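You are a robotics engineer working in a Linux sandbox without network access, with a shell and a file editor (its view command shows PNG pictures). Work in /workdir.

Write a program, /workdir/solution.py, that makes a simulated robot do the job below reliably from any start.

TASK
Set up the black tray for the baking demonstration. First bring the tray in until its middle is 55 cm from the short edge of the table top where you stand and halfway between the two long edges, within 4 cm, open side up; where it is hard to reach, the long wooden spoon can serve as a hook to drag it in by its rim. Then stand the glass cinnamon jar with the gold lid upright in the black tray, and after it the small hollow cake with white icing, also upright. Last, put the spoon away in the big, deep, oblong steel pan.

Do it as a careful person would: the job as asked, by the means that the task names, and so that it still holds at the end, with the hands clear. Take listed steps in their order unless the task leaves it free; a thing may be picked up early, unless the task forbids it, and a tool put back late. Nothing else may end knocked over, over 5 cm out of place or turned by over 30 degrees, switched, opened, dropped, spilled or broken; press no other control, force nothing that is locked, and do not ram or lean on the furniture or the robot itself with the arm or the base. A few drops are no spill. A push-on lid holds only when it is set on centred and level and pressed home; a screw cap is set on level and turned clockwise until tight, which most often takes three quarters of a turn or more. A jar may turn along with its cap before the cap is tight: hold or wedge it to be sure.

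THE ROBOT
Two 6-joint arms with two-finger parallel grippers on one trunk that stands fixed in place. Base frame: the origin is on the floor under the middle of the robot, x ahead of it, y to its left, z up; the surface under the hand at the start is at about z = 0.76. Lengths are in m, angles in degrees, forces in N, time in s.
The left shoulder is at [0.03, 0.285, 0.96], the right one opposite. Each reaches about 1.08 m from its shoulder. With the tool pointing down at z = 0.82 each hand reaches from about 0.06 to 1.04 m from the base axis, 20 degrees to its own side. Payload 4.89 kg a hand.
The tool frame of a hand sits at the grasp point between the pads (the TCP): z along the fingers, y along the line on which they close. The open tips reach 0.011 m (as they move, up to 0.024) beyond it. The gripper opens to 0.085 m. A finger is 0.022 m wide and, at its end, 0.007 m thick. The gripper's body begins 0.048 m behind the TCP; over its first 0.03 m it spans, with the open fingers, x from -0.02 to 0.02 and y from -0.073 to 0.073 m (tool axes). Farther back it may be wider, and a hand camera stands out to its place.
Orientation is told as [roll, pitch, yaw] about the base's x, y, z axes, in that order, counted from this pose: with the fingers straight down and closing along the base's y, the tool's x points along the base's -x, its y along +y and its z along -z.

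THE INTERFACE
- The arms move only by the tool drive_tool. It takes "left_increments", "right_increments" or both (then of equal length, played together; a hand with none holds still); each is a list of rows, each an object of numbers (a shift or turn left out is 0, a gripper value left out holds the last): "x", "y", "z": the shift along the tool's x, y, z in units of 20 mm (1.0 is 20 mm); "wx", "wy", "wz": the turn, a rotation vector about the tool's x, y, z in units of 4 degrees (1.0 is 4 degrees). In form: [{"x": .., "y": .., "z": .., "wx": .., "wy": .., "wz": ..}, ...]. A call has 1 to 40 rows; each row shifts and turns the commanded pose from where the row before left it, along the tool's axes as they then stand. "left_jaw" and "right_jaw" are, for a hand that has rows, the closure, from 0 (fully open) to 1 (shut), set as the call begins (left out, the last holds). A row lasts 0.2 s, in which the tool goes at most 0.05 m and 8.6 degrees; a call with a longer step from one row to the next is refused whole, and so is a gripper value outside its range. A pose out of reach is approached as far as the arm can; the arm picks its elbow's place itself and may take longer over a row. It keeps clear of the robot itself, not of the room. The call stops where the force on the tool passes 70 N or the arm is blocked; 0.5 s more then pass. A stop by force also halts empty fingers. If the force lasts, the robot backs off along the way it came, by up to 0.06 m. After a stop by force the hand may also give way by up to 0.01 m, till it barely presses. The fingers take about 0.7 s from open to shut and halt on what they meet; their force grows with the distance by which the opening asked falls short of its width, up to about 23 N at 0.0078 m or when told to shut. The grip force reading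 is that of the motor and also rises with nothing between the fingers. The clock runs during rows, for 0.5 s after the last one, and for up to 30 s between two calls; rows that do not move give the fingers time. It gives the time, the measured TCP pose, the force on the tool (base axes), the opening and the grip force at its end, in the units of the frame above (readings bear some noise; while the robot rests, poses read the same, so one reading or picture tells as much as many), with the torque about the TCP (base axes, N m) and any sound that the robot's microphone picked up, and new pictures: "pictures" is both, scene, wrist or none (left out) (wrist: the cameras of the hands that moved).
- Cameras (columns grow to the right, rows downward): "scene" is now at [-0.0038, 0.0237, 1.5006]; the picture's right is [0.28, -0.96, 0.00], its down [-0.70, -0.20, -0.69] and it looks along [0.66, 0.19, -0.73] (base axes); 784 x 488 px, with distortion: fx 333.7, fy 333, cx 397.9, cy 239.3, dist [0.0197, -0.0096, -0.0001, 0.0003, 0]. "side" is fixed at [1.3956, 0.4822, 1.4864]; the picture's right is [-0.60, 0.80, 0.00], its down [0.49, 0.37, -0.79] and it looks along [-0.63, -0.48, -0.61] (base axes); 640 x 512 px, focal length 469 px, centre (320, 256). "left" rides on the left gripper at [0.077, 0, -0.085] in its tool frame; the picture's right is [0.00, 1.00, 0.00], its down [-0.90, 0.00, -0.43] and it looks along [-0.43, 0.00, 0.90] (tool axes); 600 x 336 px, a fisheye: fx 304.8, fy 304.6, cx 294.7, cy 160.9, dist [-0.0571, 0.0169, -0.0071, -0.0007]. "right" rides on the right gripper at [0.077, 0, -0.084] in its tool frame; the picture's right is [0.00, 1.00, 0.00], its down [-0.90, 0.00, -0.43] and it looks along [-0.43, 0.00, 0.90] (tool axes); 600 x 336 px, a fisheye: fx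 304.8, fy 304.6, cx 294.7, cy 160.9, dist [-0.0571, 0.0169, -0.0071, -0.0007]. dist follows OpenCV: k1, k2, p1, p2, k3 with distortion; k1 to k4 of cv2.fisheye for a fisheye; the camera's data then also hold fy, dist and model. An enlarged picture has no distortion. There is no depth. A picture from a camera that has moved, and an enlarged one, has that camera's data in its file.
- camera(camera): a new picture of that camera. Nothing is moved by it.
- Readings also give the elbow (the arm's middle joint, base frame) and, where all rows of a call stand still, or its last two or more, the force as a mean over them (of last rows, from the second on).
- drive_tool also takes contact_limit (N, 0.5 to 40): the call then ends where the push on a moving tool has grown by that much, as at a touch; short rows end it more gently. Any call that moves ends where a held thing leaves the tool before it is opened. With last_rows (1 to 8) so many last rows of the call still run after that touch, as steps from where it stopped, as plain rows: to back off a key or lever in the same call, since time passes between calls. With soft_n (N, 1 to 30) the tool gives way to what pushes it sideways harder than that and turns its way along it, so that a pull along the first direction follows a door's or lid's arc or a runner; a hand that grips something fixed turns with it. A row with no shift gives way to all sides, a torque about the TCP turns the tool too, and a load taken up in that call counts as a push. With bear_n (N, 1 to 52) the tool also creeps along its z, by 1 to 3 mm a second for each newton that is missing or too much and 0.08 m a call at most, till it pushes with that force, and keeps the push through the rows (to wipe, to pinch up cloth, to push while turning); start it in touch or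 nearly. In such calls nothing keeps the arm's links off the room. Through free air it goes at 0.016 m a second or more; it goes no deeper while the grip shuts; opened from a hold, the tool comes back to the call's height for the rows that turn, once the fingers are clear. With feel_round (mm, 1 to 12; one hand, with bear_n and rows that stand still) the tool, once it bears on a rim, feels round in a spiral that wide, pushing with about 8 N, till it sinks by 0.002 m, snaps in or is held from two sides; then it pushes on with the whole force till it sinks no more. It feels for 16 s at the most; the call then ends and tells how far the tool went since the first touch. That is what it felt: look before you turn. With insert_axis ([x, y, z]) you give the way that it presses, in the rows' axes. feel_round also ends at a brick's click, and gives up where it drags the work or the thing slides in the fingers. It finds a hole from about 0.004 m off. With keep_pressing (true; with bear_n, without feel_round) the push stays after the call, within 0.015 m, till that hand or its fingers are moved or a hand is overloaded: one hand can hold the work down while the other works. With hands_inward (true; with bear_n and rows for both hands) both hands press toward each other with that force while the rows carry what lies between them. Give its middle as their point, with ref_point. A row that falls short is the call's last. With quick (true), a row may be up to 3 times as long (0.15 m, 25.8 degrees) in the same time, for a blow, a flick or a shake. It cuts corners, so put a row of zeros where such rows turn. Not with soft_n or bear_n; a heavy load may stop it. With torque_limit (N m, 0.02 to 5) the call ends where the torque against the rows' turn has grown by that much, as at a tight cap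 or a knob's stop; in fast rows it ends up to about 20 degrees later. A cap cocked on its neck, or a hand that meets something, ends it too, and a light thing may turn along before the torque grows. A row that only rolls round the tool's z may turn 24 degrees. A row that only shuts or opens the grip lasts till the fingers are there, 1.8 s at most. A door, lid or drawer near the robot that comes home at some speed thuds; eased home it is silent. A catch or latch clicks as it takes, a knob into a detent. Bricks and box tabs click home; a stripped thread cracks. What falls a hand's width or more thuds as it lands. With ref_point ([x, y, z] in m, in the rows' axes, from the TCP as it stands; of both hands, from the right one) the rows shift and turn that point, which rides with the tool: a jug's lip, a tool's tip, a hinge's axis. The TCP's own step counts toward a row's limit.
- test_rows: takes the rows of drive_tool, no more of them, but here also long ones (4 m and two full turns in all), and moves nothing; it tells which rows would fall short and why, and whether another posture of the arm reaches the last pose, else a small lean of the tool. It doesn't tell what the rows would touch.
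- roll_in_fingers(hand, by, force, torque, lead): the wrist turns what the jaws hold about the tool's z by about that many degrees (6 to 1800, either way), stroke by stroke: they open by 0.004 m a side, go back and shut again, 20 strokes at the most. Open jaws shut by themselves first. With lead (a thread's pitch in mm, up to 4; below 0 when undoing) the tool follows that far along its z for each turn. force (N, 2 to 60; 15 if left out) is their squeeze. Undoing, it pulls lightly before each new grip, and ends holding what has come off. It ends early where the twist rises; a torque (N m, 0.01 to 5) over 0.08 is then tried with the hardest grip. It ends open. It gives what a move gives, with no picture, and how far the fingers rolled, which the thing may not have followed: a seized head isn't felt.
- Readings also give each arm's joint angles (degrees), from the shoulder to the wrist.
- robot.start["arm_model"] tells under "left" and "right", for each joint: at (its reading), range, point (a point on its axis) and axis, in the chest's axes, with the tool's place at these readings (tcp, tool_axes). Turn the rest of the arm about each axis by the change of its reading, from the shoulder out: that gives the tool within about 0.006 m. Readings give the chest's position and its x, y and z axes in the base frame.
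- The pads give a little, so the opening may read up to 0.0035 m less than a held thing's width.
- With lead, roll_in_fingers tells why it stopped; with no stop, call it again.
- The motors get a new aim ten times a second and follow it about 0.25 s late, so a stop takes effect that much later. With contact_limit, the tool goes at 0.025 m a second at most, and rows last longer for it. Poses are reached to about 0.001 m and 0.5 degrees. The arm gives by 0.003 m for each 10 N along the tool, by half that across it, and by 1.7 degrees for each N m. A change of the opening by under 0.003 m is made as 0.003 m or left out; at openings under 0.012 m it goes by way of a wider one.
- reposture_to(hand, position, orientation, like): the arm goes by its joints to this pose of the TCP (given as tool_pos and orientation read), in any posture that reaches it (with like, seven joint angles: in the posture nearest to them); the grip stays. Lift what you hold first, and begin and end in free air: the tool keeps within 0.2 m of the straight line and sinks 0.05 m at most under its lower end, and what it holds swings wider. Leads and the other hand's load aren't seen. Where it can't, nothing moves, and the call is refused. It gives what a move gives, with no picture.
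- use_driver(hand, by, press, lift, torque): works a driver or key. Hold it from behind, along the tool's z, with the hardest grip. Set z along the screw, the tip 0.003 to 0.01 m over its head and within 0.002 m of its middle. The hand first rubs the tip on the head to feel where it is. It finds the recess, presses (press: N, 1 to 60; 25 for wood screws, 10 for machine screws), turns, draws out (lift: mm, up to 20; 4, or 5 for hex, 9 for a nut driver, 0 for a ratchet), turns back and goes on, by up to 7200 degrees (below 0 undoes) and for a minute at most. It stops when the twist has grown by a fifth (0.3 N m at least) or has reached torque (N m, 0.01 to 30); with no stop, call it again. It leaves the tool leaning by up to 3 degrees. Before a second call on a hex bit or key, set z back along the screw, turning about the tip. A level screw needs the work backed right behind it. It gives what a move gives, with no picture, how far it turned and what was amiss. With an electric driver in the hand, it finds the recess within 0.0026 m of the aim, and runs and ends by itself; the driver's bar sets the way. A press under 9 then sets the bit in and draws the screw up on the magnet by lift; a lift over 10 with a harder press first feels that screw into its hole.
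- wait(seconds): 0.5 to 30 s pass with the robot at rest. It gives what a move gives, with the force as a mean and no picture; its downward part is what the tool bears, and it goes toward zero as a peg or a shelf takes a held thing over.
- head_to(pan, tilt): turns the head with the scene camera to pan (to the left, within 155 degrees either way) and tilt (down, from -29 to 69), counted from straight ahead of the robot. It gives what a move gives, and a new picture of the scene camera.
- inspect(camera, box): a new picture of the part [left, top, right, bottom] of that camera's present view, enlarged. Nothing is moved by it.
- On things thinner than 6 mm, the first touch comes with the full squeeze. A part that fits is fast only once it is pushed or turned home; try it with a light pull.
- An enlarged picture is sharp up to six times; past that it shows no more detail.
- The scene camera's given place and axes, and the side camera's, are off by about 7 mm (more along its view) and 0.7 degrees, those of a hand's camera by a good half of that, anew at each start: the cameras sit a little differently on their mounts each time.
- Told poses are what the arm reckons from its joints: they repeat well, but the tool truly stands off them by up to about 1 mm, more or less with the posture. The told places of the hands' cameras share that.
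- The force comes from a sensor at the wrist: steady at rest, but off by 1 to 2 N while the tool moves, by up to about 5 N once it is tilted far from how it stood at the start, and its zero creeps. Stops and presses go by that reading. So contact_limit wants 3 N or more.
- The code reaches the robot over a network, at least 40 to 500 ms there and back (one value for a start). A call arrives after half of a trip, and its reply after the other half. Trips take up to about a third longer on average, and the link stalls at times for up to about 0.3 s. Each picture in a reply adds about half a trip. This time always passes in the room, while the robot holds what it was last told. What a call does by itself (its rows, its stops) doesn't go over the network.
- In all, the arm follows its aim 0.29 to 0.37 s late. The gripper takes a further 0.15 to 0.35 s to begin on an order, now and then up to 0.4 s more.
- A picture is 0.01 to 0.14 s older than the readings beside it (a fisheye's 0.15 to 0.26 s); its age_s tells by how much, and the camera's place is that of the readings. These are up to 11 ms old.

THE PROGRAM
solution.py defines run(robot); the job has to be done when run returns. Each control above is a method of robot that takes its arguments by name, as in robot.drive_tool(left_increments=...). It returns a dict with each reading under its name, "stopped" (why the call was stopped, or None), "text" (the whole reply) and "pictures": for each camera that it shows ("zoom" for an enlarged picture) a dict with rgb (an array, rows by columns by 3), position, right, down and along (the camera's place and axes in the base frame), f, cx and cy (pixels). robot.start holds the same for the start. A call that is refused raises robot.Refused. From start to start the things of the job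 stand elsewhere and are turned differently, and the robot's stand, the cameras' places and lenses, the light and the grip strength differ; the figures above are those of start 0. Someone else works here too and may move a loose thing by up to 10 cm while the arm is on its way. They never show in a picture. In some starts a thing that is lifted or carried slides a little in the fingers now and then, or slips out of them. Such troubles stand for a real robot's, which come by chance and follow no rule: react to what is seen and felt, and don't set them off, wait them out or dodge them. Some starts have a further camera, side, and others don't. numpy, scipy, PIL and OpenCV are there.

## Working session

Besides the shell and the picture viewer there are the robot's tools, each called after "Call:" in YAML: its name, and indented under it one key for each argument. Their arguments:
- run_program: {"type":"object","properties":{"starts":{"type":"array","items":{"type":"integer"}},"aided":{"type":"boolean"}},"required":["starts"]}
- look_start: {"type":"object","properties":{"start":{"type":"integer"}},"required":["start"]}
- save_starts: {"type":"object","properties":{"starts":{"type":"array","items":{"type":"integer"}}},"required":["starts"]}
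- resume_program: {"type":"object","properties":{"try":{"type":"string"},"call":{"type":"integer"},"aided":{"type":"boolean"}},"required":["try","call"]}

Start 0 reads:
t: 0.0
left_tool_pos: [0.5314, 0.1787, 1.1464]
left_orientation: [0.0, 0.0, 0.0]
left_force: [0.0, 0.0, 0.0]
left_ft_torque: [0.0, 0.0, 0.0]
left_gripper_width: 0.0851
left_grasp_force: 0.0
left_joint angles: [12.4, 2.7, 0.0, 86.7, 89.4, 90.0, 12.4]
left_elbow: [0.0781, 0.409, 1.385]
right_tool_pos: [0.6141, -0.3055, 1.1024]
right_orientation: [0.0, 0.0, -0.1]
right_force: [0.0, 0.0, 0.0]
right_ft_torque: [0.0, 0.0, 0.0]
right_gripper_width: 0.0851
right_grasp_force: 0.1
right_joint angles: [-2.0, 8.1, 0.0, 87.3, 95.3, 90.0, -2.0]
right_elbow: [0.12, -0.4151, 1.381]
chest position: [-0.0001, 0.0001, 0.96]
chest axes: [[1.0, -0.0004, 0.0], [0.0004, 1.0, 0.0], [0.0, 0.0, 1.0]]
head pan, tilt: [16.1, 46.7]
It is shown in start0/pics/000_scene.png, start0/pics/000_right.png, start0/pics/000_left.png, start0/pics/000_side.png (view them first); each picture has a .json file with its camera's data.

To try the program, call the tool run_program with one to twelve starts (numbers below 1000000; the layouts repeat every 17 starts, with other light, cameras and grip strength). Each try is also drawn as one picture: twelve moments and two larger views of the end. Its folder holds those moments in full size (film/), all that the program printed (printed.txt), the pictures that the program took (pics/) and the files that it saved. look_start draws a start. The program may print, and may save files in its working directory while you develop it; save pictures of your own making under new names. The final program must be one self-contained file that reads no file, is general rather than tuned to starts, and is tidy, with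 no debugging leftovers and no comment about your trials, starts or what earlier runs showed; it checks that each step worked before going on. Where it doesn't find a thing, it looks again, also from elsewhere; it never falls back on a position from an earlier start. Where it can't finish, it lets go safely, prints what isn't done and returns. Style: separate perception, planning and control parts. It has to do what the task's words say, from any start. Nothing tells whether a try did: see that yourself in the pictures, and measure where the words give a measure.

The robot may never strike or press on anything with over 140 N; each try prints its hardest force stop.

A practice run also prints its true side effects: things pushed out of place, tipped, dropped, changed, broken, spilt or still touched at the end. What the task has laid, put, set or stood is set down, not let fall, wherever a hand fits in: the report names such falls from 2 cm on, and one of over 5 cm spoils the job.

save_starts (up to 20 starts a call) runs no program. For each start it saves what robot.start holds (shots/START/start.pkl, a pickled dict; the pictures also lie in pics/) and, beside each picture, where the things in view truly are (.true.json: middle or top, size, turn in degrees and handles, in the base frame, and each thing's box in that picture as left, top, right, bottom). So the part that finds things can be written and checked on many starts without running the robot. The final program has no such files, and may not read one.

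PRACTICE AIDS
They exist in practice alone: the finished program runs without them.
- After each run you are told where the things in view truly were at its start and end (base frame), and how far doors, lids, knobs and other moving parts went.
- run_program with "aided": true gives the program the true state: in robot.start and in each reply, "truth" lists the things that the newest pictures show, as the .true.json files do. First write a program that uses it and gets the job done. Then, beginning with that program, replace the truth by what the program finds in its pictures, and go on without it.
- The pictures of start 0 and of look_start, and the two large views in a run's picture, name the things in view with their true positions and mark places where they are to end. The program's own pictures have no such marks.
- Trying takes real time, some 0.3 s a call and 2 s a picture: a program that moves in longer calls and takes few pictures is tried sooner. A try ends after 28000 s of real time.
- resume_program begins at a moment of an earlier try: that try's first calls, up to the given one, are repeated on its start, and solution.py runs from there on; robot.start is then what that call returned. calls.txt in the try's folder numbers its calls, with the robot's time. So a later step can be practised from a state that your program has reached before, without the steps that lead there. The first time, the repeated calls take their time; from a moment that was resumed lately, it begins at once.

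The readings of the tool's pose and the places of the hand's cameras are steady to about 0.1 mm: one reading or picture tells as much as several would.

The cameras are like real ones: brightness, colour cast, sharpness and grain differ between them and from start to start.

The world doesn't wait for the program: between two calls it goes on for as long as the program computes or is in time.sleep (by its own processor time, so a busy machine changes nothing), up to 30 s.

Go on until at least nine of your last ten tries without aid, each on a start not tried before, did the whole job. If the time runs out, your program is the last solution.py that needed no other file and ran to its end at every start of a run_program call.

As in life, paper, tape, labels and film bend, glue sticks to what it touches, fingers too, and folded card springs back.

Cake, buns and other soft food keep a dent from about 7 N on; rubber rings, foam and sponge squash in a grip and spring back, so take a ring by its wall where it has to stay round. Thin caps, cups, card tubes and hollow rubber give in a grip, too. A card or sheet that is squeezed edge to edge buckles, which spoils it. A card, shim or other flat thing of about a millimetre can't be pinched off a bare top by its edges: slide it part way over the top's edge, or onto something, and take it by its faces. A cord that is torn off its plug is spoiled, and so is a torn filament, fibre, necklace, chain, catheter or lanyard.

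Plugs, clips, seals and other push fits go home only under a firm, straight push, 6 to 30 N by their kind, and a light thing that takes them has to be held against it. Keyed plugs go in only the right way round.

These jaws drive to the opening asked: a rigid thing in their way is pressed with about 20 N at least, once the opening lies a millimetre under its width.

```bash
cd /workdir; ls -laR . | head -50; cat start0/pics/*.json; nproc; free -g; python3 -c "import cv2, scipy, numpy; print(cv2.__version__, scipy.__version__, numpy.__version__)"; pip list 2>/dev/null
```

```text
.:
total 16
drwxr-xr-x  4 agent agent 4096 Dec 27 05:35 .
drwxr-xr-x 22 root  root  4096 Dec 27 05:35 ..
drwxr-xr-x  2 agent agent 4096 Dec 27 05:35 pics
drwxr-xr-x  3 agent agent 4096 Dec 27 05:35 start0

./pics:
total 8
drwxr-xr-x 2 agent agent 4096 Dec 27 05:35 .
drwxr-xr-x 4 agent agent 4096 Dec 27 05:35 ..

./start0:
total 12
drwxr-xr-x 3 agent agent 4096 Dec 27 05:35 .
drwxr-xr-x 4 agent agent 4096 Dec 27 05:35 ..
drwxr-xr-x 2 agent agent 4096 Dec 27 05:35 pics

./start0/pics:
total 1648
drwxr-xr-x 2 agent agent   4096 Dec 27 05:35 .
drwxr-xr-x 3 agent agent   4096 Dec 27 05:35 ..
-rw-r--r-- 1 agent agent    275 Jan  1  1970 000_left.json
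-rw-r--r-- 1 agent agent 330144 Jan  1  1970 000_left.png
-rw-r--r-- 1 agent agent    273 Jan  1  1970 000_right.json
-rw-r--r-- 1 agent agent 269418 Jan  1  1970 000_right.png
-rw-r--r-- 1 agent agent    277 Jan  1  1970 000_scene.json
-rw-r--r-- 1 agent agent 539072 Jan  1  1970 000_scene.png
-rw-r--r-- 1 agent agent    196 Jan  1  1970 000_side.json
-rw-r--r-- 1 agent agent 516312 Jan  1  1970 000_side.png
{"position": [0.4542, 0.1784, 1.2315], "right": [0.0007, 1.0, -0.0001], "down": [0.9031, -0.0006, 0.4294], "along": [0.4294, -0.0004, -0.9031], "f": 304.8, "cx": 294.7, "cy": 160.9, "fy": 304.6, "dist": [-0.0571, 0.0169, -0.0071, -0.0007], "model": "fisheye", "age_s": 0.209}{"position": [0.5367, -0.3057, 1.1868], "right": [0.0017, 1.0, 0.0001], "down": [0.903, -0.0015, 0.4297], "along": [0.4297, -0.0006, -0.903], "f": 304.8, "cx": 294.7, "cy": 160.9, "fy": 304.6, "dist": [-0.0571, 0.0169, -0.0071, -0.0007], "model": "fisheye", "age_s": 0.206}{"position": [-0.0038, 0.0237, 1.5006], "right": [0.2769, -0.9609, 0.0], "down": [-0.6996, -0.2016, -0.6856], "along": [0.6588, 0.1898, -0.728], "f": 333.7, "cx": 397.9, "cy": 239.3, "fy": 333.0, "dist": [0.0197, -0.0096, -0.0001, 0.0003, 0], "model": "radial", "age_s": 0.046}{"position": [1.3956, 0.4822, 1.4864], "right": [-0.604, 0.797, 0.0], "down": [0.4892, 0.3707, -0.7895], "along": [-0.6293, -0.4768, -0.6137], "f": 468.9, "cx": 320.0, "cy": 256.0, "age_s": 0.098}2
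               total        used        free      shared  buff/cache   available
Mem:               3           0           3           0           0           3
Swap:              0           0           0
4.12.0 1.16.1 2.3.5
```

View /workdir/start0/pics/000_scene.png

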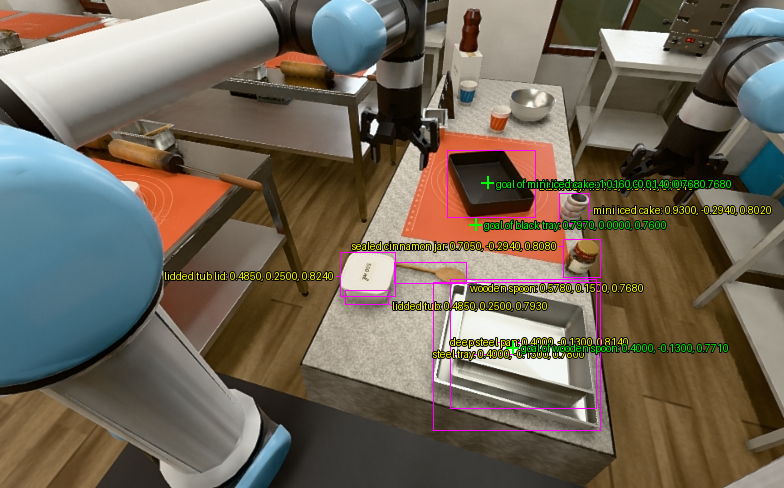

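View /workdir/start0/pics/000_side.png

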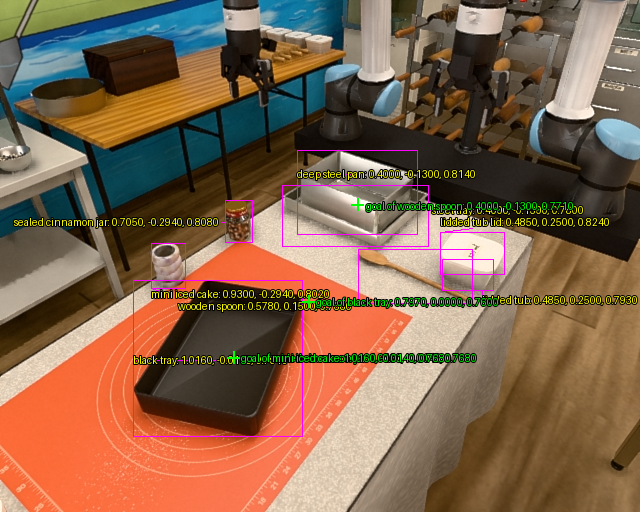

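View /workdir/start0/pics/000_left.png

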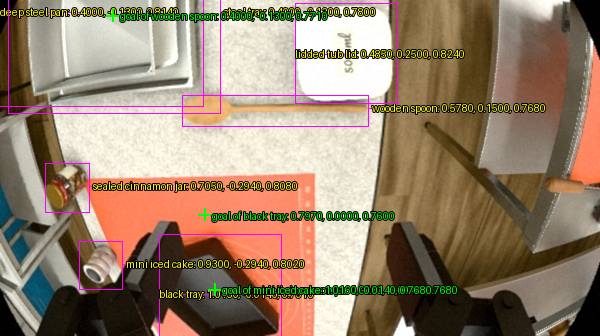

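View /workdir/start0/pics/000_right.png

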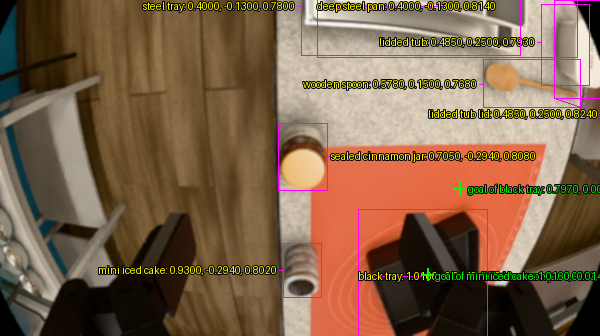

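Call:
save_starts:
  starts: [0,1,2,3,4,5,6,7,8,9,10,11,12,13,14,15,16]

```text
shots/0: start.pkl, pics/000_scene.true.json, pics/000_right.true.json, pics/000_left.true.json, pics/000_side.true.json
shots/1: start.pkl, pics/000_scene.true.json, pics/000_right.true.json, pics/000_left.true.json, pics/000_side.true.json
shots/2: start.pkl, pics/000_scene.true.json, pics/000_right.true.json, pics/000_left.true.json, pics/000_side.true.json
shots/3: start.pkl, pics/000_scene.true.json, pics/000_right.true.json, pics/000_left.true.json, pics/000_side.true.json
shots/4: start.pkl, pics/000_scene.true.json, pics/000_right.true.json, pics/000_left.true.json, pics/000_side.true.json
shots/5: start.pkl, pics/000_scene.true.json, pics/000_right.true.json, pics/000_left.true.json, pics/000_side.true.json
shots/6: start.pkl, pics/000_scene.true.json, pics/000_right.true.json, pics/000_left.true.json, pics/000_side.true.json
shots/7: start.pkl, pics/000_scene.true.json, pics/000_right.true.json, pics/000_left.true.json, pics/000_side.true.json
shots/8: start.pkl, pics/000_scene.true.json, pics/000_right.true.json, pics/000_left.true.json, pics/000_side.true.json
shots/9: start.pkl, pics/000_scene.true.json, pics/000_right.true.json, pics/000_left.true.json, pics/000_side.true.json
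shots/10: start.pkl, pics/000_scene.true.json, pics/000_right.true.json, pics/000_left.true.json, pics/000_side.true.json
shots/11: start.pkl, pics/000_scene.true.json, pics/000_right.true.json, pics/000_left.true.json, pics/000_side.true.json
shots/12: start.pkl, pics/000_scene.true.json, pics/000_right.true.json, pics/000_left.true.json, pics/000_side.true.json
shots/13: start.pkl, pics/000_scene.true.json, pics/000_right.true.json, pics/000_left.true.json, pics/000_side.true.json
shots/14: start.pkl, pics/000_scene.true.json, pics/000_right.true.json, pics/000_left.true.json, pics/000_side.true.json
shots/15: start.pkl, pics/000_scene.true.json, pics/000_right.true.json, pics/000_left.true.json, pics/000_side.true.json
shots/16: start.pkl, pics/000_scene.true.json, pics/000_right.true.json, pics/000_left.true.json, pics/000_side.true.json
```

```bash
cd /workdir; ls shots/0 shots/0/pics; cat shots/0/pics/000_scene.true.json; echo; python3 -c "
import pickle
d=pickle.load(open('shots/0/start.pkl','rb'))
for k,v in d.items():
    if k=='pictures':
        for c,p in v.items(): print(c,{a:(b if a!='rgb' else b.shape) for a,b in p.items()})
    else: print(k,':',v)
"
```

```text
shots/0:
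pics
start.pkl

shots/0/pics:
000_left.json
000_left.png
000_left.true.json
000_right.json
000_right.png
000_right.true.json
000_scene.json
000_scene.png
000_scene.true.json
000_side.json
000_side.png
000_side.true.json
{"time_s": 0.0, "things": [{"name": "black tray", "centre": [1.016, -0.014, 0.791], "size": [0.3, 0.22, 0.06], "yaw": -156.0, "tilt": 0, "foot_top_z": [0.761, 0.821], "box": [447, 150, 535, 217]}, {"name": "skirted table top", "top": [1.145, 0.0, 0.76], "size": [1.74, 0.6], "yaw": 180.0}, {"name": "sealed cinnamon jar", "centre": [0.705, -0.294, 0.808], "size": [0.064, 0.064, 0.095], "yaw": -38.0, "tilt": 2, "foot_top_z": [0.76, 0.857], "box": [563, 239, 600, 277]}, {"name": "mini iced cake", "centre": [0.93, -0.294, 0.802], "size": [0.06, 0.057, 0.085], "yaw": -152.0, "tilt": 0, "foot_top_z": [0.76, 0.845], "box": [559, 193, 589, 223]}, {"name": "wooden spoon", "centre": [0.578, 0.15, 0.768], "size": [0.299, 0.048, 0.016], "yaw": -90.0, "tilt": 0, "foot_top_z": [0.76, 0.776], "handles": [[0.578, 0.209, 0.766]], "box": [394, 262, 466, 283]}, {"name": "deep steel pan", "centre": [0.4, -0.13, 0.814], "size": [0.259, 0.194, 0.1], "yaw": -90.0, "tilt": 0, "foot_top_z": [0.764, 0.864], "box": [450, 279, 596, 408]}, {"name": "lidded tub lid", "centre": [0.485, 0.25, 0.824], "size": [0.13, 0.13, 0.01], "yaw": -175.0, "tilt": 0, "foot_top_z": [0.819, 0.829], "box": [340, 252, 395, 296]}, {"name": "lidded tub", "centre": [0.485, 0.25, 0.793], "size": [0.122, 0.122, 0.065], "yaw": -175.0, "tilt": 0, "foot_top_z": [0.76, 0.825], "box": [345, 290, 388, 304]}, {"name": "steel tray", "centre": [0.4, -0.13, 0.78], "size": [0.319, 0.259, 0.04], "yaw": -90.0, "tilt": 0, "foot_top_z": [0.76, 0.8], "box": [433, 282, 600, 430]}]}
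stopped : None
text : t: 0.0
left_tool_pos: [0.5314, 0.1787, 1.1464]
left_orientation: [0.0, 0.0, 0.0]
left_force: [0.0, 0.0, 0.0]
left_ft_torque: [0.0, 0.0, 0.0]
left_gripper_width: 0.0851
left_grasp_force: 0.0
left_joint angles: [12.4, 2.7, 0.0, 86.7, 89.4, 90.0, 12.4]
left_elbow: [0.0781, 0.409, 1.385]
right_tool_pos: [0.6141, -0.3055, 1.1024]
right_orientation: [0.0, 0.0, -0.1]
right_force: [0.0, 0.0, 0.0]
right_ft_torque: [0.0, 0.0, 0.0]
right_gripper_width: 0.0851
right_grasp_force: 0.1
right_joint angles: [-2.0, 8.1, 0.0, 87.3, 95.3, 90.0, -2.0]
right_elbow: [0.12, -0.4151, 1.381]
chest position: [-0.0001, 0.0001, 0.96]
chest axes: [[1.0, -0.0004, 0.0], [0.0004, 1.0, 0.0], [0.0, 0.0, 1.0]]
head pan, tilt: [16.1, 46.7]
t : 0.0
left_tool_pos : [0.5314, 0.1787, 1.1464]
left_orientation : [0.0, 0.0, 0.0]
left_force : [0.0, 0.0, 0.0]
left_ft_torque : [0.0, 0.0, 0.0]
left_gripper_width : 0.0851
left_grasp_force : 0.0
left_joint angles : [12.4, 2.7, 0.0, 86.7, 89.4, 90.0, 12.4]
left_elbow : [0.0781, 0.409, 1.385]
right_tool_pos : [0.6141, -0.3055, 1.1024]
right_orientation : [0.0, 0.0, -0.1]
right_force : [0.0, 0.0, 0.0]
right_ft_torque : [0.0, 0.0, 0.0]
right_gripper_width : 0.0851
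right_grasp_force : 0.1
right_joint angles : [-2.0, 8.1, 0.0, 87.3, 95.3, 90.0, -2.0]
right_elbow : [0.12, -0.4151, 1.381]
chest position : [-0.0001, 0.0001, 0.96]
chest axes : [[1.0, -0.0004, 0.0], [0.0004, 1.0, 0.0], [0.0, 0.0, 1.0]]
head pan, tilt : [16.1, 46.7]
scene {'position': array([-0.0038,  0.0237,  1.5006]), 'right': array([ 0.2769, -0.9609,  0.    ]), 'down': array([-0.6996, -0.2016, -0.6856]), 'along': array([ 0.6588,  0.1898, -0.728 ]), 'f': 333.7, 'cx': 397.9, 'cy': 239.3, 'fy': 333.0, 'dist': array([ 0.0197, -0.0096, -0.0001,  0.0003,  0.    ]), 'model': 'radial', 'age_s': 0.046, 'rgb': (488, 784, 3)}
right {'position': array([ 0.5367, -0.3057,  1.1868]), 'right': array([1.7e-03, 1.0e+00, 1.0e-04]), 'down': array([ 0.903 , -0.0015,  0.4297]), 'along': array([ 4.297e-01, -6.000e-04, -9.030e-01]), 'f': 304.8, 'cx': 294.7, 'cy': 160.9, 'fy': 304.6, 'dist': array([-0.0571,  0.0169, -0.0071, -0.0007]), 'model': 'fisheye', 'age_s': 0.206, 'rgb': (336, 600, 3)}
left {'position': array([0.4542, 0.1784, 1.2315]), 'right': array([ 7.e-04,  1.e+00, -1.e-04]), 'down': array([ 9.031e-01, -6.000e-04,  4.294e-01]), 'along': array([ 4.294e-01, -4.000e-04, -9.031e-01]), 'f': 304.8, 'cx': 294.7, 'cy': 160.9, 'fy': 304.6, 'dist': array([-0.0571,  0.0169, -0.0071, -0.0007]), 'model': 'fisheye', 'age_s': 0.209, 'rgb': (336, 600, 3)}
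side {'position': array([1.3956, 0.4822, 1.4864]), 'right': array([-0.604,  0.797,  0.   ]), 'down': array([ 0.4892,  0.3707, -0.7895]), 'along': array([-0.6293, -0.4768, -0.6137]), 'f': 468.9, 'cx': 320.0, 'cy': 256.0, 'age_s': 0.098, 'rgb': (512, 640, 3)}
arm_model : {'left': {'at': [12.39, 2.71, 0.0, 86.72, 89.41, 89.98, 12.4], 'range': [[-170.0, 170.0], [-95.0, 112.0], [0.0, 0.0], [2.0, 164.0], [-66.0, 273.0], [-170.0, 170.0], [-175.0, 175.0]], 'point': [[0.06, 0.42, 0.0], [0.0304, 0.2852, 0.0], [0.0304, 0.2852, 0.0], [0.0782, 0.4088, 0.4245], [0.461, 0.3247, 0.4284], [0.4337, 0.2007, 0.4284], [0.5314, 0.1792, 0.3284]], 'axis': [[0.0, 0.0, -1.0], [0.2146, 0.9767, 0.0], [0.0, 0.0, 0.0], [0.2146, 0.9767, 0.0], [-0.2146, -0.9767, 0.0], [0.9767, -0.2146, -0.0003], [0.0004, 0.0002, 1.0]], 'slides': [False, False, False, False, False, False, False], 'tcp': [0.5313, 0.1792, 0.1864], 'tool_axes': [[-1.0, -0.0001, 0.0004], [-0.0001, 1.0, -0.0002], [-0.0004, -0.0002, -1.0]]}, 'right': {'at': [-2.0, 8.06, 0.0, 87.27, 95.31, 90.01, -1.96], 'range': [[-170.0, 170.0], [-95.0, 112.0], [0.0, 0.0], [2.0, 164.0], [-66.0, 273.0], [-170.0, 170.0], [-175.0, 175.0]], 'point': [[0.06, -0.42, 0.0], [0.0648, -0.2821, 0.0], [0.0648, -0.2821, 0.0], [0.1198, -0.4151, 0.4208], [0.5099, -0.4287, 0.3844], [0.5143, -0.3018, 0.3844], [0.6142, -0.3053, 0.2844]], 'axis': [[0.0, 0.0, 1.0], [0.0349, 0.9994, 0.0], [0.0, 0.0, 0.0], [0.0349, 0.9994, 0.0], [-0.0349, -0.9994, 0.0], [-0.9994, 0.0349, 0.0002], [-0.0002, -0.0001, -1.0]], 'slides': [False, False, False, False, False, False, False], 'tcp': [0.6142, -0.3053, 0.1423], 'tool_axes': [[-1.0, 0.0008, 0.0002], [0.0008, 1.0, -0.0001], [-0.0002, -0.0001, -1.0]]}}
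```

```bash
cd /workdir; python3 -c "
import json,glob,pickle
for s in range(17):
    d=pickle.load(open(f'shots/{s}/start.pkl','rb'))
    things={}
    for f in glob.glob(f'shots/{s}/pics/*.true.json'):
        j=json.load(open(f))
        L=j if isinstance(j,list) else j.get('things',j)
        for t in L:
            things[t.get('name')]=t
    print('START',s,list(d['pictures'].keys()),d['left_tool_pos'],d['right_tool_pos'], [ (k,v) for k,v in d.items() if 'head' in k or 'chest pos' in k])
    for n,t in sorted(things.items()):
        print('   ',{k:v for k,v in t.items() if k!='box'})
" | cut -c1-260 | head -120
```

```text
START 0 ['scene', 'right', 'left', 'side'] [0.5314, 0.1787, 1.1464] [0.6141, -0.3055, 1.1024] [('chest position', [-0.0001, 0.0001, 0.96]), ('head pan, tilt', [16.1, 46.7])]
    {'name': 'black tray', 'centre': [1.016, -0.014, 0.791], 'size': [0.3, 0.22, 0.06], 'yaw': -156.0, 'tilt': 0, 'foot_top_z': [0.761, 0.821]}
    {'name': 'deep steel pan', 'centre': [0.4, -0.13, 0.814], 'size': [0.259, 0.194, 0.1], 'yaw': -90.0, 'tilt': 0, 'foot_top_z': [0.764, 0.864]}
    {'name': 'lidded tub', 'centre': [0.485, 0.25, 0.793], 'size': [0.122, 0.122, 0.065], 'yaw': -175.0, 'tilt': 0, 'foot_top_z': [0.76, 0.825]}
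    {'name': 'lidded tub lid', 'centre': [0.485, 0.25, 0.824], 'size': [0.13, 0.13, 0.01], 'yaw': -175.0, 'tilt': 0, 'foot_top_z': [0.819, 0.829]}
    {'name': 'mini iced cake', 'centre': [0.93, -0.294, 0.802], 'size': [0.06, 0.057, 0.085], 'yaw': -152.0, 'tilt': 0, 'foot_top_z': [0.76, 0.845]}
    {'name': 'sealed cinnamon jar', 'centre': [0.705, -0.294, 0.808], 'size': [0.064, 0.064, 0.095], 'yaw': -38.0, 'tilt': 2, 'foot_top_z': [0.76, 0.857]}
    {'name': 'skirted table top', 'top': [1.145, 0.0, 0.76], 'size': [1.74, 0.6], 'yaw': 180.0}
    {'name': 'steel tray', 'centre': [0.4, -0.13, 0.78], 'size': [0.319, 0.259, 0.04], 'yaw': -90.0, 'tilt': 0, 'foot_top_z': [0.76, 0.8]}
    {'name': 'wooden spoon', 'centre': [0.578, 0.15, 0.768], 'size': [0.299, 0.048, 0.016], 'yaw': -90.0, 'tilt': 0, 'foot_top_z': [0.76, 0.776], 'handles': [[0.578, 0.209, 0.766]]}
START 1 ['scene', 'right', 'left', 'side'] [0.5759, 0.3064, 1.0828] [0.616, -0.2353, 1.1351] [('chest position', [0.0001, 0.0, 0.96]), ('head pan, tilt', [20.5, 48.5])]
    {'name': 'black tray', 'centre': [1.029, 0.128, 0.791], 'size': [0.3, 0.22, 0.06], 'yaw': -4.0, 'tilt': 0, 'foot_top_z': [0.761, 0.821]}
    {'name': 'deep steel pan', 'centre': [0.4, -0.03, 0.814], 'size': [0.259, 0.194, 0.1], 'yaw': -90.0, 'tilt': 0, 'foot_top_z': [0.764, 0.864]}
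    {'name': 'lidded tub', 'centre': [0.485, 0.35, 0.793], 'size': [0.122, 0.122, 0.065], 'yaw': -175.0, 'tilt': 0, 'foot_top_z': [0.76, 0.825]}
    {'name': 'lidded tub lid', 'centre': [0.485, 0.35, 0.824], 'size': [0.13, 0.13, 0.01], 'yaw': -175.0, 'tilt': 0, 'foot_top_z': [0.819, 0.829]}
    {'name': 'mini iced cake', 'centre': [1.065, -0.177, 0.802], 'size': [0.06, 0.057, 0.085], 'yaw': -143.0, 'tilt': 0, 'foot_top_z': [0.76, 0.845]}
    {'name': 'sealed cinnamon jar', 'centre': [0.658, -0.14, 0.807], 'size': [0.064, 0.064, 0.095], 'yaw': -50.0, 'tilt': 0, 'foot_top_z': [0.76, 0.855]}
    {'name': 'skirted table top', 'top': [1.145, 0.1, 0.76], 'size': [1.74, 0.6], 'yaw': 180.0}
    {'name': 'wooden spoon', 'centre': [0.578, 0.25, 0.768], 'size': [0.299, 0.048, 0.016], 'yaw': -90.0, 'tilt': 0, 'foot_top_z': [0.76, 0.776], 'handles': [[0.578, 0.309, 0.766]]}
START 2 ['scene', 'right', 'left', 'side'] [0.5131, 0.2248, 1.1707] [0.5423, -0.2956, 1.1766] [('chest position', [-0.0001, -0.0, 0.96]), ('head pan, tilt', [-9.4, 51.9])]
    {'name': 'black tray', 'centre': [0.95, 0.09, 0.791], 'size': [0.3, 0.22, 0.06], 'yaw': 179.0, 'tilt': 0, 'foot_top_z': [0.761, 0.821]}
    {'name': 'deep steel pan', 'centre': [0.4, -0.13, 0.814], 'size': [0.259, 0.194, 0.1], 'yaw': -90.0, 'tilt': 0, 'foot_top_z': [0.764, 0.864]}
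    {'name': 'lidded tub', 'centre': [0.485, 0.25, 0.793], 'size': [0.122, 0.122, 0.065], 'yaw': -175.0, 'tilt': 0, 'foot_top_z': [0.76, 0.825]}
    {'name': 'lidded tub lid', 'centre': [0.485, 0.25, 0.824], 'size': [0.13, 0.13, 0.01], 'yaw': -175.0, 'tilt': 0, 'foot_top_z': [0.819, 0.829]}
    {'name': 'mini iced cake', 'centre': [0.97, -0.23, 0.802], 'size': [0.06, 0.057, 0.085], 'yaw': -180.0, 'tilt': 0, 'foot_top_z': [0.76, 0.845]}
    {'name': 'sealed cinnamon jar', 'centre': [0.702, -0.248, 0.808], 'size': [0.064, 0.064, 0.095], 'yaw': -179.0, 'tilt': 2, 'foot_top_z': [0.759, 0.857]}
    {'name': 'skirted table top', 'top': [1.145, 0.0, 0.76], 'size': [1.74, 0.6], 'yaw': 180.0}
    {'name': 'wooden spoon', 'centre': [0.578, 0.15, 0.768], 'size': [0.299, 0.048, 0.016], 'yaw': -90.0, 'tilt': 0, 'foot_top_z': [0.76, 0.776], 'handles': [[0.578, 0.209, 0.766]]}
START 3 ['scene', 'right', 'left', 'side'] [0.5723, 0.3184, 1.1007] [0.5239, -0.1993, 1.1389] [('chest position', [-0.0001, -0.0002, 0.9602]), ('head pan, tilt', [-4.9, 53.4])]
    {'name': 'black tray', 'centre': [0.958, 0.094, 0.791], 'size': [0.3, 0.22, 0.06], 'yaw': 159.0, 'tilt': 0, 'foot_top_z': [0.761, 0.821]}
    {'name': 'deep steel pan', 'centre': [0.4, -0.03, 0.814], 'size': [0.259, 0.194, 0.1], 'yaw': -90.0, 'tilt': 0, 'foot_top_z': [0.764, 0.864]}
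    {'name': 'lidded tub', 'centre': [0.485, 0.35, 0.793], 'size': [0.122, 0.122, 0.065], 'yaw': -175.0, 'tilt': 0, 'foot_top_z': [0.76, 0.825]}
    {'name': 'lidded tub lid', 'centre': [0.485, 0.35, 0.824], 'size': [0.13, 0.13, 0.01], 'yaw': -175.0, 'tilt': 0, 'foot_top_z': [0.819, 0.829]}
    {'name': 'mini iced cake', 'centre': [1.109, -0.181, 0.802], 'size': [0.06, 0.057, 0.085], 'yaw': -69.0, 'tilt': 0, 'foot_top_z': [0.76, 0.845]}
    {'name': 'sealed cinnamon jar', 'centre': [0.653, -0.152, 0.807], 'size': [0.064, 0.064, 0.095], 'yaw': 45.0, 'tilt': 0, 'foot_top_z': [0.76, 0.855]}
    {'name': 'skirted table top', 'top': [1.145, 0.1, 0.76], 'size': [1.74, 0.6], 'yaw': 180.0}
    {'name': 'steel tray', 'centre': [0.4, -0.03, 0.78], 'size': [0.319, 0.259, 0.04], 'yaw': -90.0, 'tilt': 0, 'foot_top_z': [0.76, 0.8]}
    {'name': 'wooden spoon', 'centre': [0.578, 0.25, 0.768], 'size': [0.299, 0.048, 0.016], 'yaw': -90.0, 'tilt': 0, 'foot_top_z': [0.76, 0.776], 'handles': [[0.578, 0.309, 0.766]]}
START 4 ['scene', 'right', 'left', 'side'] [0.5898, 0.2281, 1.1018] [0.5127, -0.2266, 1.1041] [('chest position', [0.0001, -0.0001, 0.96]), ('head pan, tilt', [0.7, 50.1])]
    {'name': 'black tray', 'centre': [0.981, 0.142, 0.791], 'size': [0.3, 0.22, 0.06], 'yaw': 178.0, 'tilt': 0, 'foot_top_z': [0.761, 0.821]}
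    {'name': 'deep steel pan', 'centre': [0.45, -0.03, 0.814], 'size': [0.259, 0.194, 0.1], 'yaw': -90.0, 'tilt': 0, 'foot_top_z': [0.764, 0.864]}
    {'name': 'lidded tub', 'centre': [0.535, 0.35, 0.793], 'size': [0.122, 0.122, 0.065], 'yaw': -175.0, 'tilt': 0, 'foot_top_z': [0.76, 0.825]}
    {'name': 'lidded tub lid', 'centre': [0.535, 0.35, 0.824], 'size': [0.13, 0.13, 0.01], 'yaw': -175.0, 'tilt': 0, 'foot_top_z': [0.819, 0.829]}
    {'name': 'mini iced cake', 'centre': [0.871, -0.196, 0.803], 'size': [0.06, 0.057, 0.085], 'yaw': 150.0, 'tilt': 2, 'foot_top_z': [0.76, 0.847]}
    {'name': 'sealed cinnamon jar', 'centre': [0.77, -0.117, 0.809], 'size': [0.064, 0.064, 0.095], 'yaw': -160.0, 'tilt': 1, 'foot_top_z': [0.761, 0.857]}
    {'name': 'skirted table top', 'top': [1.195, 0.1, 0.76], 'size': [1.74, 0.6], 'yaw': 180.0}
    {'name': 'steel tray', 'centre': [0.45, -0.03, 0.78], 'size': [0.319, 0.259, 0.04], 'yaw': -90.0, 'tilt': 0, 'foot_top_z': [0.76, 0.8]}
    {'name': 'wooden spoon', 'centre': [0.628, 0.25, 0.768], 'size': [0.299, 0.048, 0.016], 'yaw': -90.0, 'tilt': 0, 'foot_top_z': [0.76, 0.776], 'handles': [[0.628, 0.309, 0.766]]}
START 5 ['scene', 'right', 'left', 'side'] [0.4727, -0.0397, 1.1165] [0.3628, -0.4275, 1.1333] [('chest position', [-0.0002, -0.0, 0.9602]), ('head pan, tilt', [-1.5, 46.4])]
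    {'name': 'black tray', 'centre': [0.996, -0.38, 0.791], 'size': [0.3, 0.22, 0.06], 'yaw': -26.0, 'tilt': 0, 'foot_top_z': [0.761, 0.821]}
    {'name': 'deep steel pan', 'centre': [0.474, -0.092, 0.814], 'size': [0.259, 0.194, 0.1], 'yaw': -135.0, 'tilt': 0, 'foot_top_z': [0.764, 0.864]}
    {'name': 'mini iced cake', 'centre': [0.924, -0.746, 0.802], 'size': [0.06, 0.057, 0.085], 'yaw': -91.0, 'tilt': 0, 'foot_top_z': [0.76, 0.845]}
    {'name': 'sealed cinnamon jar', 'centre': [0.542, -0.367, 0.807], 'size': [0.064, 0.064, 0.095], 'yaw': -116.0, 'tilt': 0, 'foot_top_z': [0.76, 0.855]}
    {'name': 'skirted table top', 'top': [1.092, -0.527, 0.76], 'size': [1.74, 0.6], 'yaw': 135.0}
    {'name': 'steel tray', 'centre': [0.474, -0.092, 0.78], 'size': [0.319, 0.259, 0.04], 'yaw': -135.0, 'tilt': 0, 'foot_top_z': [0.76, 0.8]}
    {'name': 'wooden spoon', 'centre': [0.797, -0.02, 0.768], 'size': [0.299, 0.048, 0.016], 'yaw': -135.0, 'tilt': 0, 'foot_top_z': [0.76, 0.776], 'handles': [[0.84, 0.022, 0.766]]}
START 6 ['scene', 'right', 'left', 'side'] [0.5015, 0.2497, 1.183] [0.5289, -0.1849, 1.1205] [('chest position', [-0.0, -0.0, 0.9601]), ('head pan, tilt', [-0.6, 45.9])]
    {'name': 'black tray', 'centre': [0.881, 0.202, 0.791], 'size': [0.3, 0.22, 0.06], 'yaw': -10.0, 'tilt': 0, 'foot_top_z': [0.761, 0.821]}
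    {'name': 'deep steel pan', 'centre': [0.4, -0.03, 0.814], 'size': [0.259, 0.194, 0.1], 'yaw': -90.0, 'tilt': 0, 'foot_top_z': [0.764, 0.864]}
    {'name': 'lidded tub', 'centre': [0.485, 0.35, 0.793], 'size': [0.122, 0.122, 0.065], 'yaw': -175.0, 'tilt': 0, 'foot_top_z': [0.76, 0.825]}
    {'name': 'lidded tub lid', 'centre': [0.485, 0.35, 0.824], 'size': [0.13, 0.13, 0.01], 'yaw': -175.0, 'tilt': 0, 'foot_top_z': [0.819, 0.829]}
    {'name': 'mini iced cake', 'centre': [0.814, -0.194, 0.803], 'size': [0.06, 0.057, 0.085], 'yaw': 89.0, 'tilt': 2, 'foot_top_z': [0.76, 0.847]}
    {'name': 'sealed cinnamon jar', 'centre': [0.587, -0.143, 0.807], 'size': [0.064, 0.064, 0.095], 'yaw': 135.0, 'tilt': 0, 'foot_top_z': [0.76, 0.855]}
    {'name': 'skirted table top', 'top': [1.145, 0.1, 0.76], 'size': [1.74, 0.6], 'yaw': 180.0}
    {'name': 'steel tray', 'centre': [0.4, -0.03, 0.78], 'size': [0.319, 0.259, 0.04], 'yaw': -90.0, 'tilt': 0, 'foot_top_z': [0.76, 0.8]}
    {'name': 'wooden spoon', 'centre': [0.578, 0.25, 0.768], 'size': [0.299, 0.048, 0.016], 'yaw': -90.0, 'tilt': 0, 'foot_top_z': [0.76, 0.776], 'handles': [[0.578, 0.309, 0.766]]}
START 7 ['scene', 'right', 'left', 'side'] [0.5856, 0.4117, 1.1411] [0.5454, -0.1299, 1.1212] [('chest position', [-0.0001, 0.0, 0.9601]), ('head pan, tilt', [28.0, 51.8])]
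    {'name': 'black tray', 'centre': [1.086, 0.218, 0.791], 'size': [0.3, 0.22, 0.06], 'yaw': 44.0, 'tilt': 0, 'foot_top_z': [0.761, 0.821]}
    {'name': 'deep steel pan', 'centre': [0.4, 0.07, 0.814], 'size': [0.259, 0.194, 0.1], 'yaw': -90.0, 'tilt': 0, 'foot_top_z': [0.764, 0.864]}
    {'name': 'lidded tub', 'centre': [0.485, 0.45, 0.793], 'size': [0.122, 0.122, 0.065], 'yaw': -175.0, 'tilt': 0, 'foot_top_z': [0.76, 0.825]}
    {'name': 'lidded tub lid', 'centre': [0.485, 0.45, 0.824], 'size': [0.13, 0.13, 0.01], 'yaw': -175.0, 'tilt': 0, 'foot_top_z': [0.819, 0.829]}
    {'name': 'mini iced cake', 'centre': [1.023, -0.079, 0.802], 'size': [0.06, 0.057, 0.085], 'yaw': -40.0, 'tilt': 0, 'foot_top_z': [0.76, 0.845]}
    {'name': 'sealed cinnamon jar', 'centre': [0.645, -0.086, 0.807], 'size': [0.064, 0.064, 0.095], 'yaw': 43.0, 'tilt': 0, 'foot_top_z': [0.76, 0.855]}
    {'name': 'skirted table top', 'top': [1.145, 0.2, 0.76], 'size': [1.74, 0.6], 'yaw': -180.0}
    {'name': 'steel tray', 'centre': [0.4, 0.07, 0.78], 'size': [0.319, 0.259, 0.04], 'yaw': -90.0, 'tilt': 0, 'foot_top_z': [0.76, 0.8]}
    {'name': 'wooden spoon', 'centre': [0.578, 0.35, 0.768], 'size': [0.299, 0.048, 0.016], 'yaw': -90.0, 'tilt': 0, 'foot_top_z': [0.76, 0.776], 'handles': [[0.578, 0.409, 0.766]]}
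START 8 ['scene', 'right', 'left', 'side'] [0.4689, 0.0714, 1.1368] [0.4816, -0.2871, 1.1518] [('chest position', [0.0, -0.0, 0.9601]), ('head pan, tilt', [1.4, 46.8])]
    {'name': 'black tray', 'centre': [1.013, -0.03, 0.791], 'size': [0.3, 0.22, 0.06], 'yaw': -109.0, 'tilt': 0, 'foot_top_z': [0.761, 0.821]}
    {'name': 'deep steel pan', 'centre': [0.4, -0.23, 0.814], 'size': [0.259, 0.194, 0.1], 'yaw': -90.0, 'tilt': 0, 'foot_top_z': [0.764, 0.864]}
    {'name': 'lidded tub', 'centre': [0.485, 0.15, 0.793], 'size': [0.122, 0.122, 0.065], 'yaw': -175.0, 'tilt': 0, 'foot_top_z': [0.76, 0.825]}
    {'name': 'lidded tub lid', 'centre': [0.485, 0.15, 0.824], 'size': [0.13, 0.13, 0.01], 'yaw': -175.0, 'tilt': 0, 'foot_top_z': [0.819, 0.829]}
    {'name': 'mini iced cake', 'centre': [1.015, -0.373, 0.802], 'size': [0.06, 0.057, 0.085], 'yaw': -29.0, 'tilt': 0, 'foot_top_z': [0.76, 0.845]}
    {'name': 'sealed cinnamon jar', 'centre': [0.66, -0.344, 0.807], 'size': [0.064, 0.064, 0.095], 'yaw': -95.0, 'tilt': 0, 'foot_top_z': [0.76, 0.855]}
    {'name': 'skirted table top', 'top': [1.145, -0.1, 0.76], 'size': [1.74, 0.6], 'yaw': -180.0}
    {'name': 'steel tray', 'centre': [0.4, -0.23, 0.78], 'size': [0.319, 0.259, 0.04], 'yaw': -90.0, 'tilt': 0, 'foot_top_z': [0.76, 0.8]}
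    {'name': 'wooden spoon', 'centre': [0.578, 0.05, 0.768], 'size': [0.299, 0.048, 0.016], 'yaw': -90.0, 'tilt': 0, 'foot_top_z': [0.76, 0.776], 'handles': [[0.578, 0.109, 0.766]]}
START 9 ['scene', 'right', 'left', 'side'] [0.6274, 0.3385, 1.1358] [0.5391, -0.1518, 1.1701] [('chest position', [-0.0002, 0.0001, 0.9603]), ('head pan, tilt', [5.6, 55.0])]
    {'name': 'black tray', 'centre': [0.877, 0.078, 0.791], 'size': [0.3, 0.22, 0.06], 'yaw': -20.0, 'tilt': 0, 'foot_top_z': [0.761, 0.821]}
    {'name': 'deep steel pan', 'centre': [0.4, -0.03, 0.814], 'size': [0.259, 0.194, 0.1], 'yaw': -90.0, 'tilt': 0, 'foot_top_z': [0.764, 0.864]}
    {'name': 'lidded tub', 'centre': [0.485, 0.35, 0.793], 'size': [0.122, 0.122, 0.065], 'yaw': -175.0, 'tilt': 0, 'foot_top_z': [0.76, 0.825]}
    {'name': 'lidded tub lid', 'centre': [0.485, 0.35, 0.824], 'size': [0.13, 0.13, 0.01], 'yaw': -175.0, 'tilt': 0, 'foot_top_z': [0.819, 0.829]}
    {'name': 'mini iced cake', 'centre': [1.012, -0.146, 0.804], 'size': [0.06, 0.057, 0.085], 'yaw': 69.0, 'tilt': 0, 'foot_top_z': [0.761, 0.846]}
    {'name': 'sealed cinnamon jar', 'centre': [0.705, -0.192, 0.808], 'size': [0.064, 0.064, 0.095], 'yaw': -32.0, 'tilt': 2, 'foot_top_z': [0.759, 0.857]}
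    {'name': 'skirted table top', 'top': [1.145, 0.1, 0.76], 'size': [1.74, 0.6], 'yaw': 180.0}
    {'name': 'steel tray', 'centre': [0.4, -0.03, 0.78], 'size': [0.319, 0.259, 0.04], 'yaw': -90.0, 'tilt': 0, 'foot_top_z': [0.76, 0.8]}
    {'name': 'wooden spoon', 'centre': [0.578, 0.25, 0.768], 'size': [0.299, 0.048, 0.016], 'yaw': -90.0, 'tilt': 0, 'foot_top_z': [0.76, 0.776], 'handles': [[0.578, 0.309, 0.766]]}
START 10 ['scene', 'right', 'left', 'side'] [0.5343, 0.169, 1.1776] [0.5205, -0.3306, 1.1079] [('chest position', [0.0001, -0.0, 0.9599]), ('head pan, tilt', [0.5, 52.1])]
    {'name': 'black tray', 'centre': [0.996, 0.02, 0.791], 'size': [0.3, 0.22, 0.06], 'yaw': -169.0, 'tilt': 0, 'foot_top_z': [0.761, 0.821]}
    {'name': 'deep steel pan', 'centre': [0.4, -0.13, 0.814], 'size': [0.259, 0.194, 0.1], 'yaw': -90.0, 'tilt': 0, 'foot_top_z': [0.764, 0.864]}
    {'name': 'lidded tub', 'centre': [0.485, 0.25, 0.793], 'size': [0.122, 0.122, 0.065], 'yaw': -175.0, 'tilt': 0, 'foot_top_z': [0.76, 0.825]}
    {'name': 'lidded tub lid', 'centre': [0.485, 0.25, 0.824], 'size': [0.13, 0.13, 0.01], 'yaw': -175.0, 'tilt': 0, 'foot_top_z': [0.819, 0.829]}
    {'name': 'mini iced cake', 'centre': [1.068, -0.288, 0.802], 'size': [0.06, 0.057, 0.085], 'yaw': -59.0, 'tilt': 0, 'foot_top_z': [0.76, 0.845]}
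    {'name': 'sealed cinnamon jar', 'centre': [0.8, -0.237, 0.809], 'size': [0.064, 0.064, 0.095], 'yaw': 163.0, 'tilt': 1, 'foot_top_z': [0.761, 0.857]}
    {'name': 'skirted table top', 'top': [1.145, 0.0, 0.76], 'size': [1.74, 0.6], 'yaw': -180.0}
    {'name': 'steel tray', 'centre': [0.4, -0.13, 0.78], 'size': [0.319, 0.259, 0.04], 'yaw': -90.0, 'tilt': 0, 'foot_top_z': [0.76, 0.8]}
    {'name': 'wooden spoon', 'centre': [0.578, 0.15, 0.768], 'size': [0.299, 0.048, 0.016], 'yaw': -90.0, 'tilt': 0, 'foot_top_z': [0.76, 0.776], 'handles': [[0.578, 0.209, 0.766]]}
START 11 ['scene', 'right', 'left', 'side'] [0.5793, 0.2698, 1.1655] [0.5304, -0.18, 1.1238] [('chest position', [0.0003, 0.0002, 0.96]), ('head pan, tilt', [12.7, 47.5])]
    {'name': 'black tray', 'centre': [1.005, 0.149, 0.791], 'size': [0.3, 0.22, 0.06], 'yaw': -175.0, 'tilt': 0, 'foot_top_z': [0.761, 0.821]}
    {'name': 'deep steel pan', 'centre': [0.4, -0.03, 0.814], 'size': [0.259, 0.194, 0.1], 'yaw': -90.0, 'tilt': 0, 'foot_top_z': [0.764, 0.864]}
    {'name': 'lidded tub', 'centre': [0.485, 0.35, 0.793], 'size': [0.122, 0.122, 0.065], 'yaw': -175.0, 'tilt': 0, 'foot_top_z': [0.76, 0.825]}
    {'name': 'lidded tub lid', 'centre': [0.485, 0.35, 0.824], 'size': [0.13, 0.13, 0.01], 'yaw': -175.0, 'tilt': 0, 'foot_top_z': [0.819, 0.829]}
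    {'name': 'mini iced cake', 'centre': [0.898, -0.204, 0.802], 'size': [0.06, 0.057, 0.085], 'yaw': -101.0, 'tilt': 0, 'foot_top_z': [0.76, 0.845]}
    {'name': 'sealed cinnamon jar', 'centre': [0.589, -0.191, 0.807], 'size': [0.064, 0.064, 0.095], 'yaw': 115.0, 'tilt': 0, 'foot_top_z': [0.76, 0.855]}
    {'name': 'skirted table top', 'top': [1.145, 0.1, 0.76], 'size': [1.74, 0.6], 'yaw': 180.0}
    {'name': 'steel tray', 'centre': [0.4, -0.03, 0.78], 'size': [0.319, 0.259, 0.04], 'yaw': -90.0, 'tilt': 0, 'foot_top_z': [0.76, 0.8]}
    {'name': 'wooden spoon', 'centre': [0.578, 0.25, 0.768], 'size': [0.299, 0.048, 0.016], 'yaw': -90.0, 'tilt': 0, 'foot_top_z': [0.76, 0.776], 'handles': [[0.578, 0.309, 0.766]]}
START 12 ['scene', 'right', 'left', 'side'] [0.5497, 0.109, 1.0895] [0.6349, -0.3425, 1.0803] [('chest position', [-0.0, 0.0001, 0.9601]), ('head pan, tilt', [-13.3, 45.3])]
    {'name': 'black tray', 'centre': [0.964, -0.058, 0.791], 'size': [0.3, 0.22, 0.06], 'yaw': 96.0, 'tilt': 0, 'foot_top_z': [0.761, 0.821]}
    {'name': 'deep steel pan', 'centre': [0.45, -0.18, 0.814], 'size': [0.259, 0.194, 0.1], 'yaw': -90.0, 'tilt': 0, 'foot_top_z': [0.764, 0.864]}
    {'name': 'lidded tub', 'centre': [0.535, 0.2, 0.793], 'size': [0.122, 0.122, 0.065], 'yaw': -175.0, 'tilt': 0, 'foot_top_z': [0.76, 0.825]}
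```

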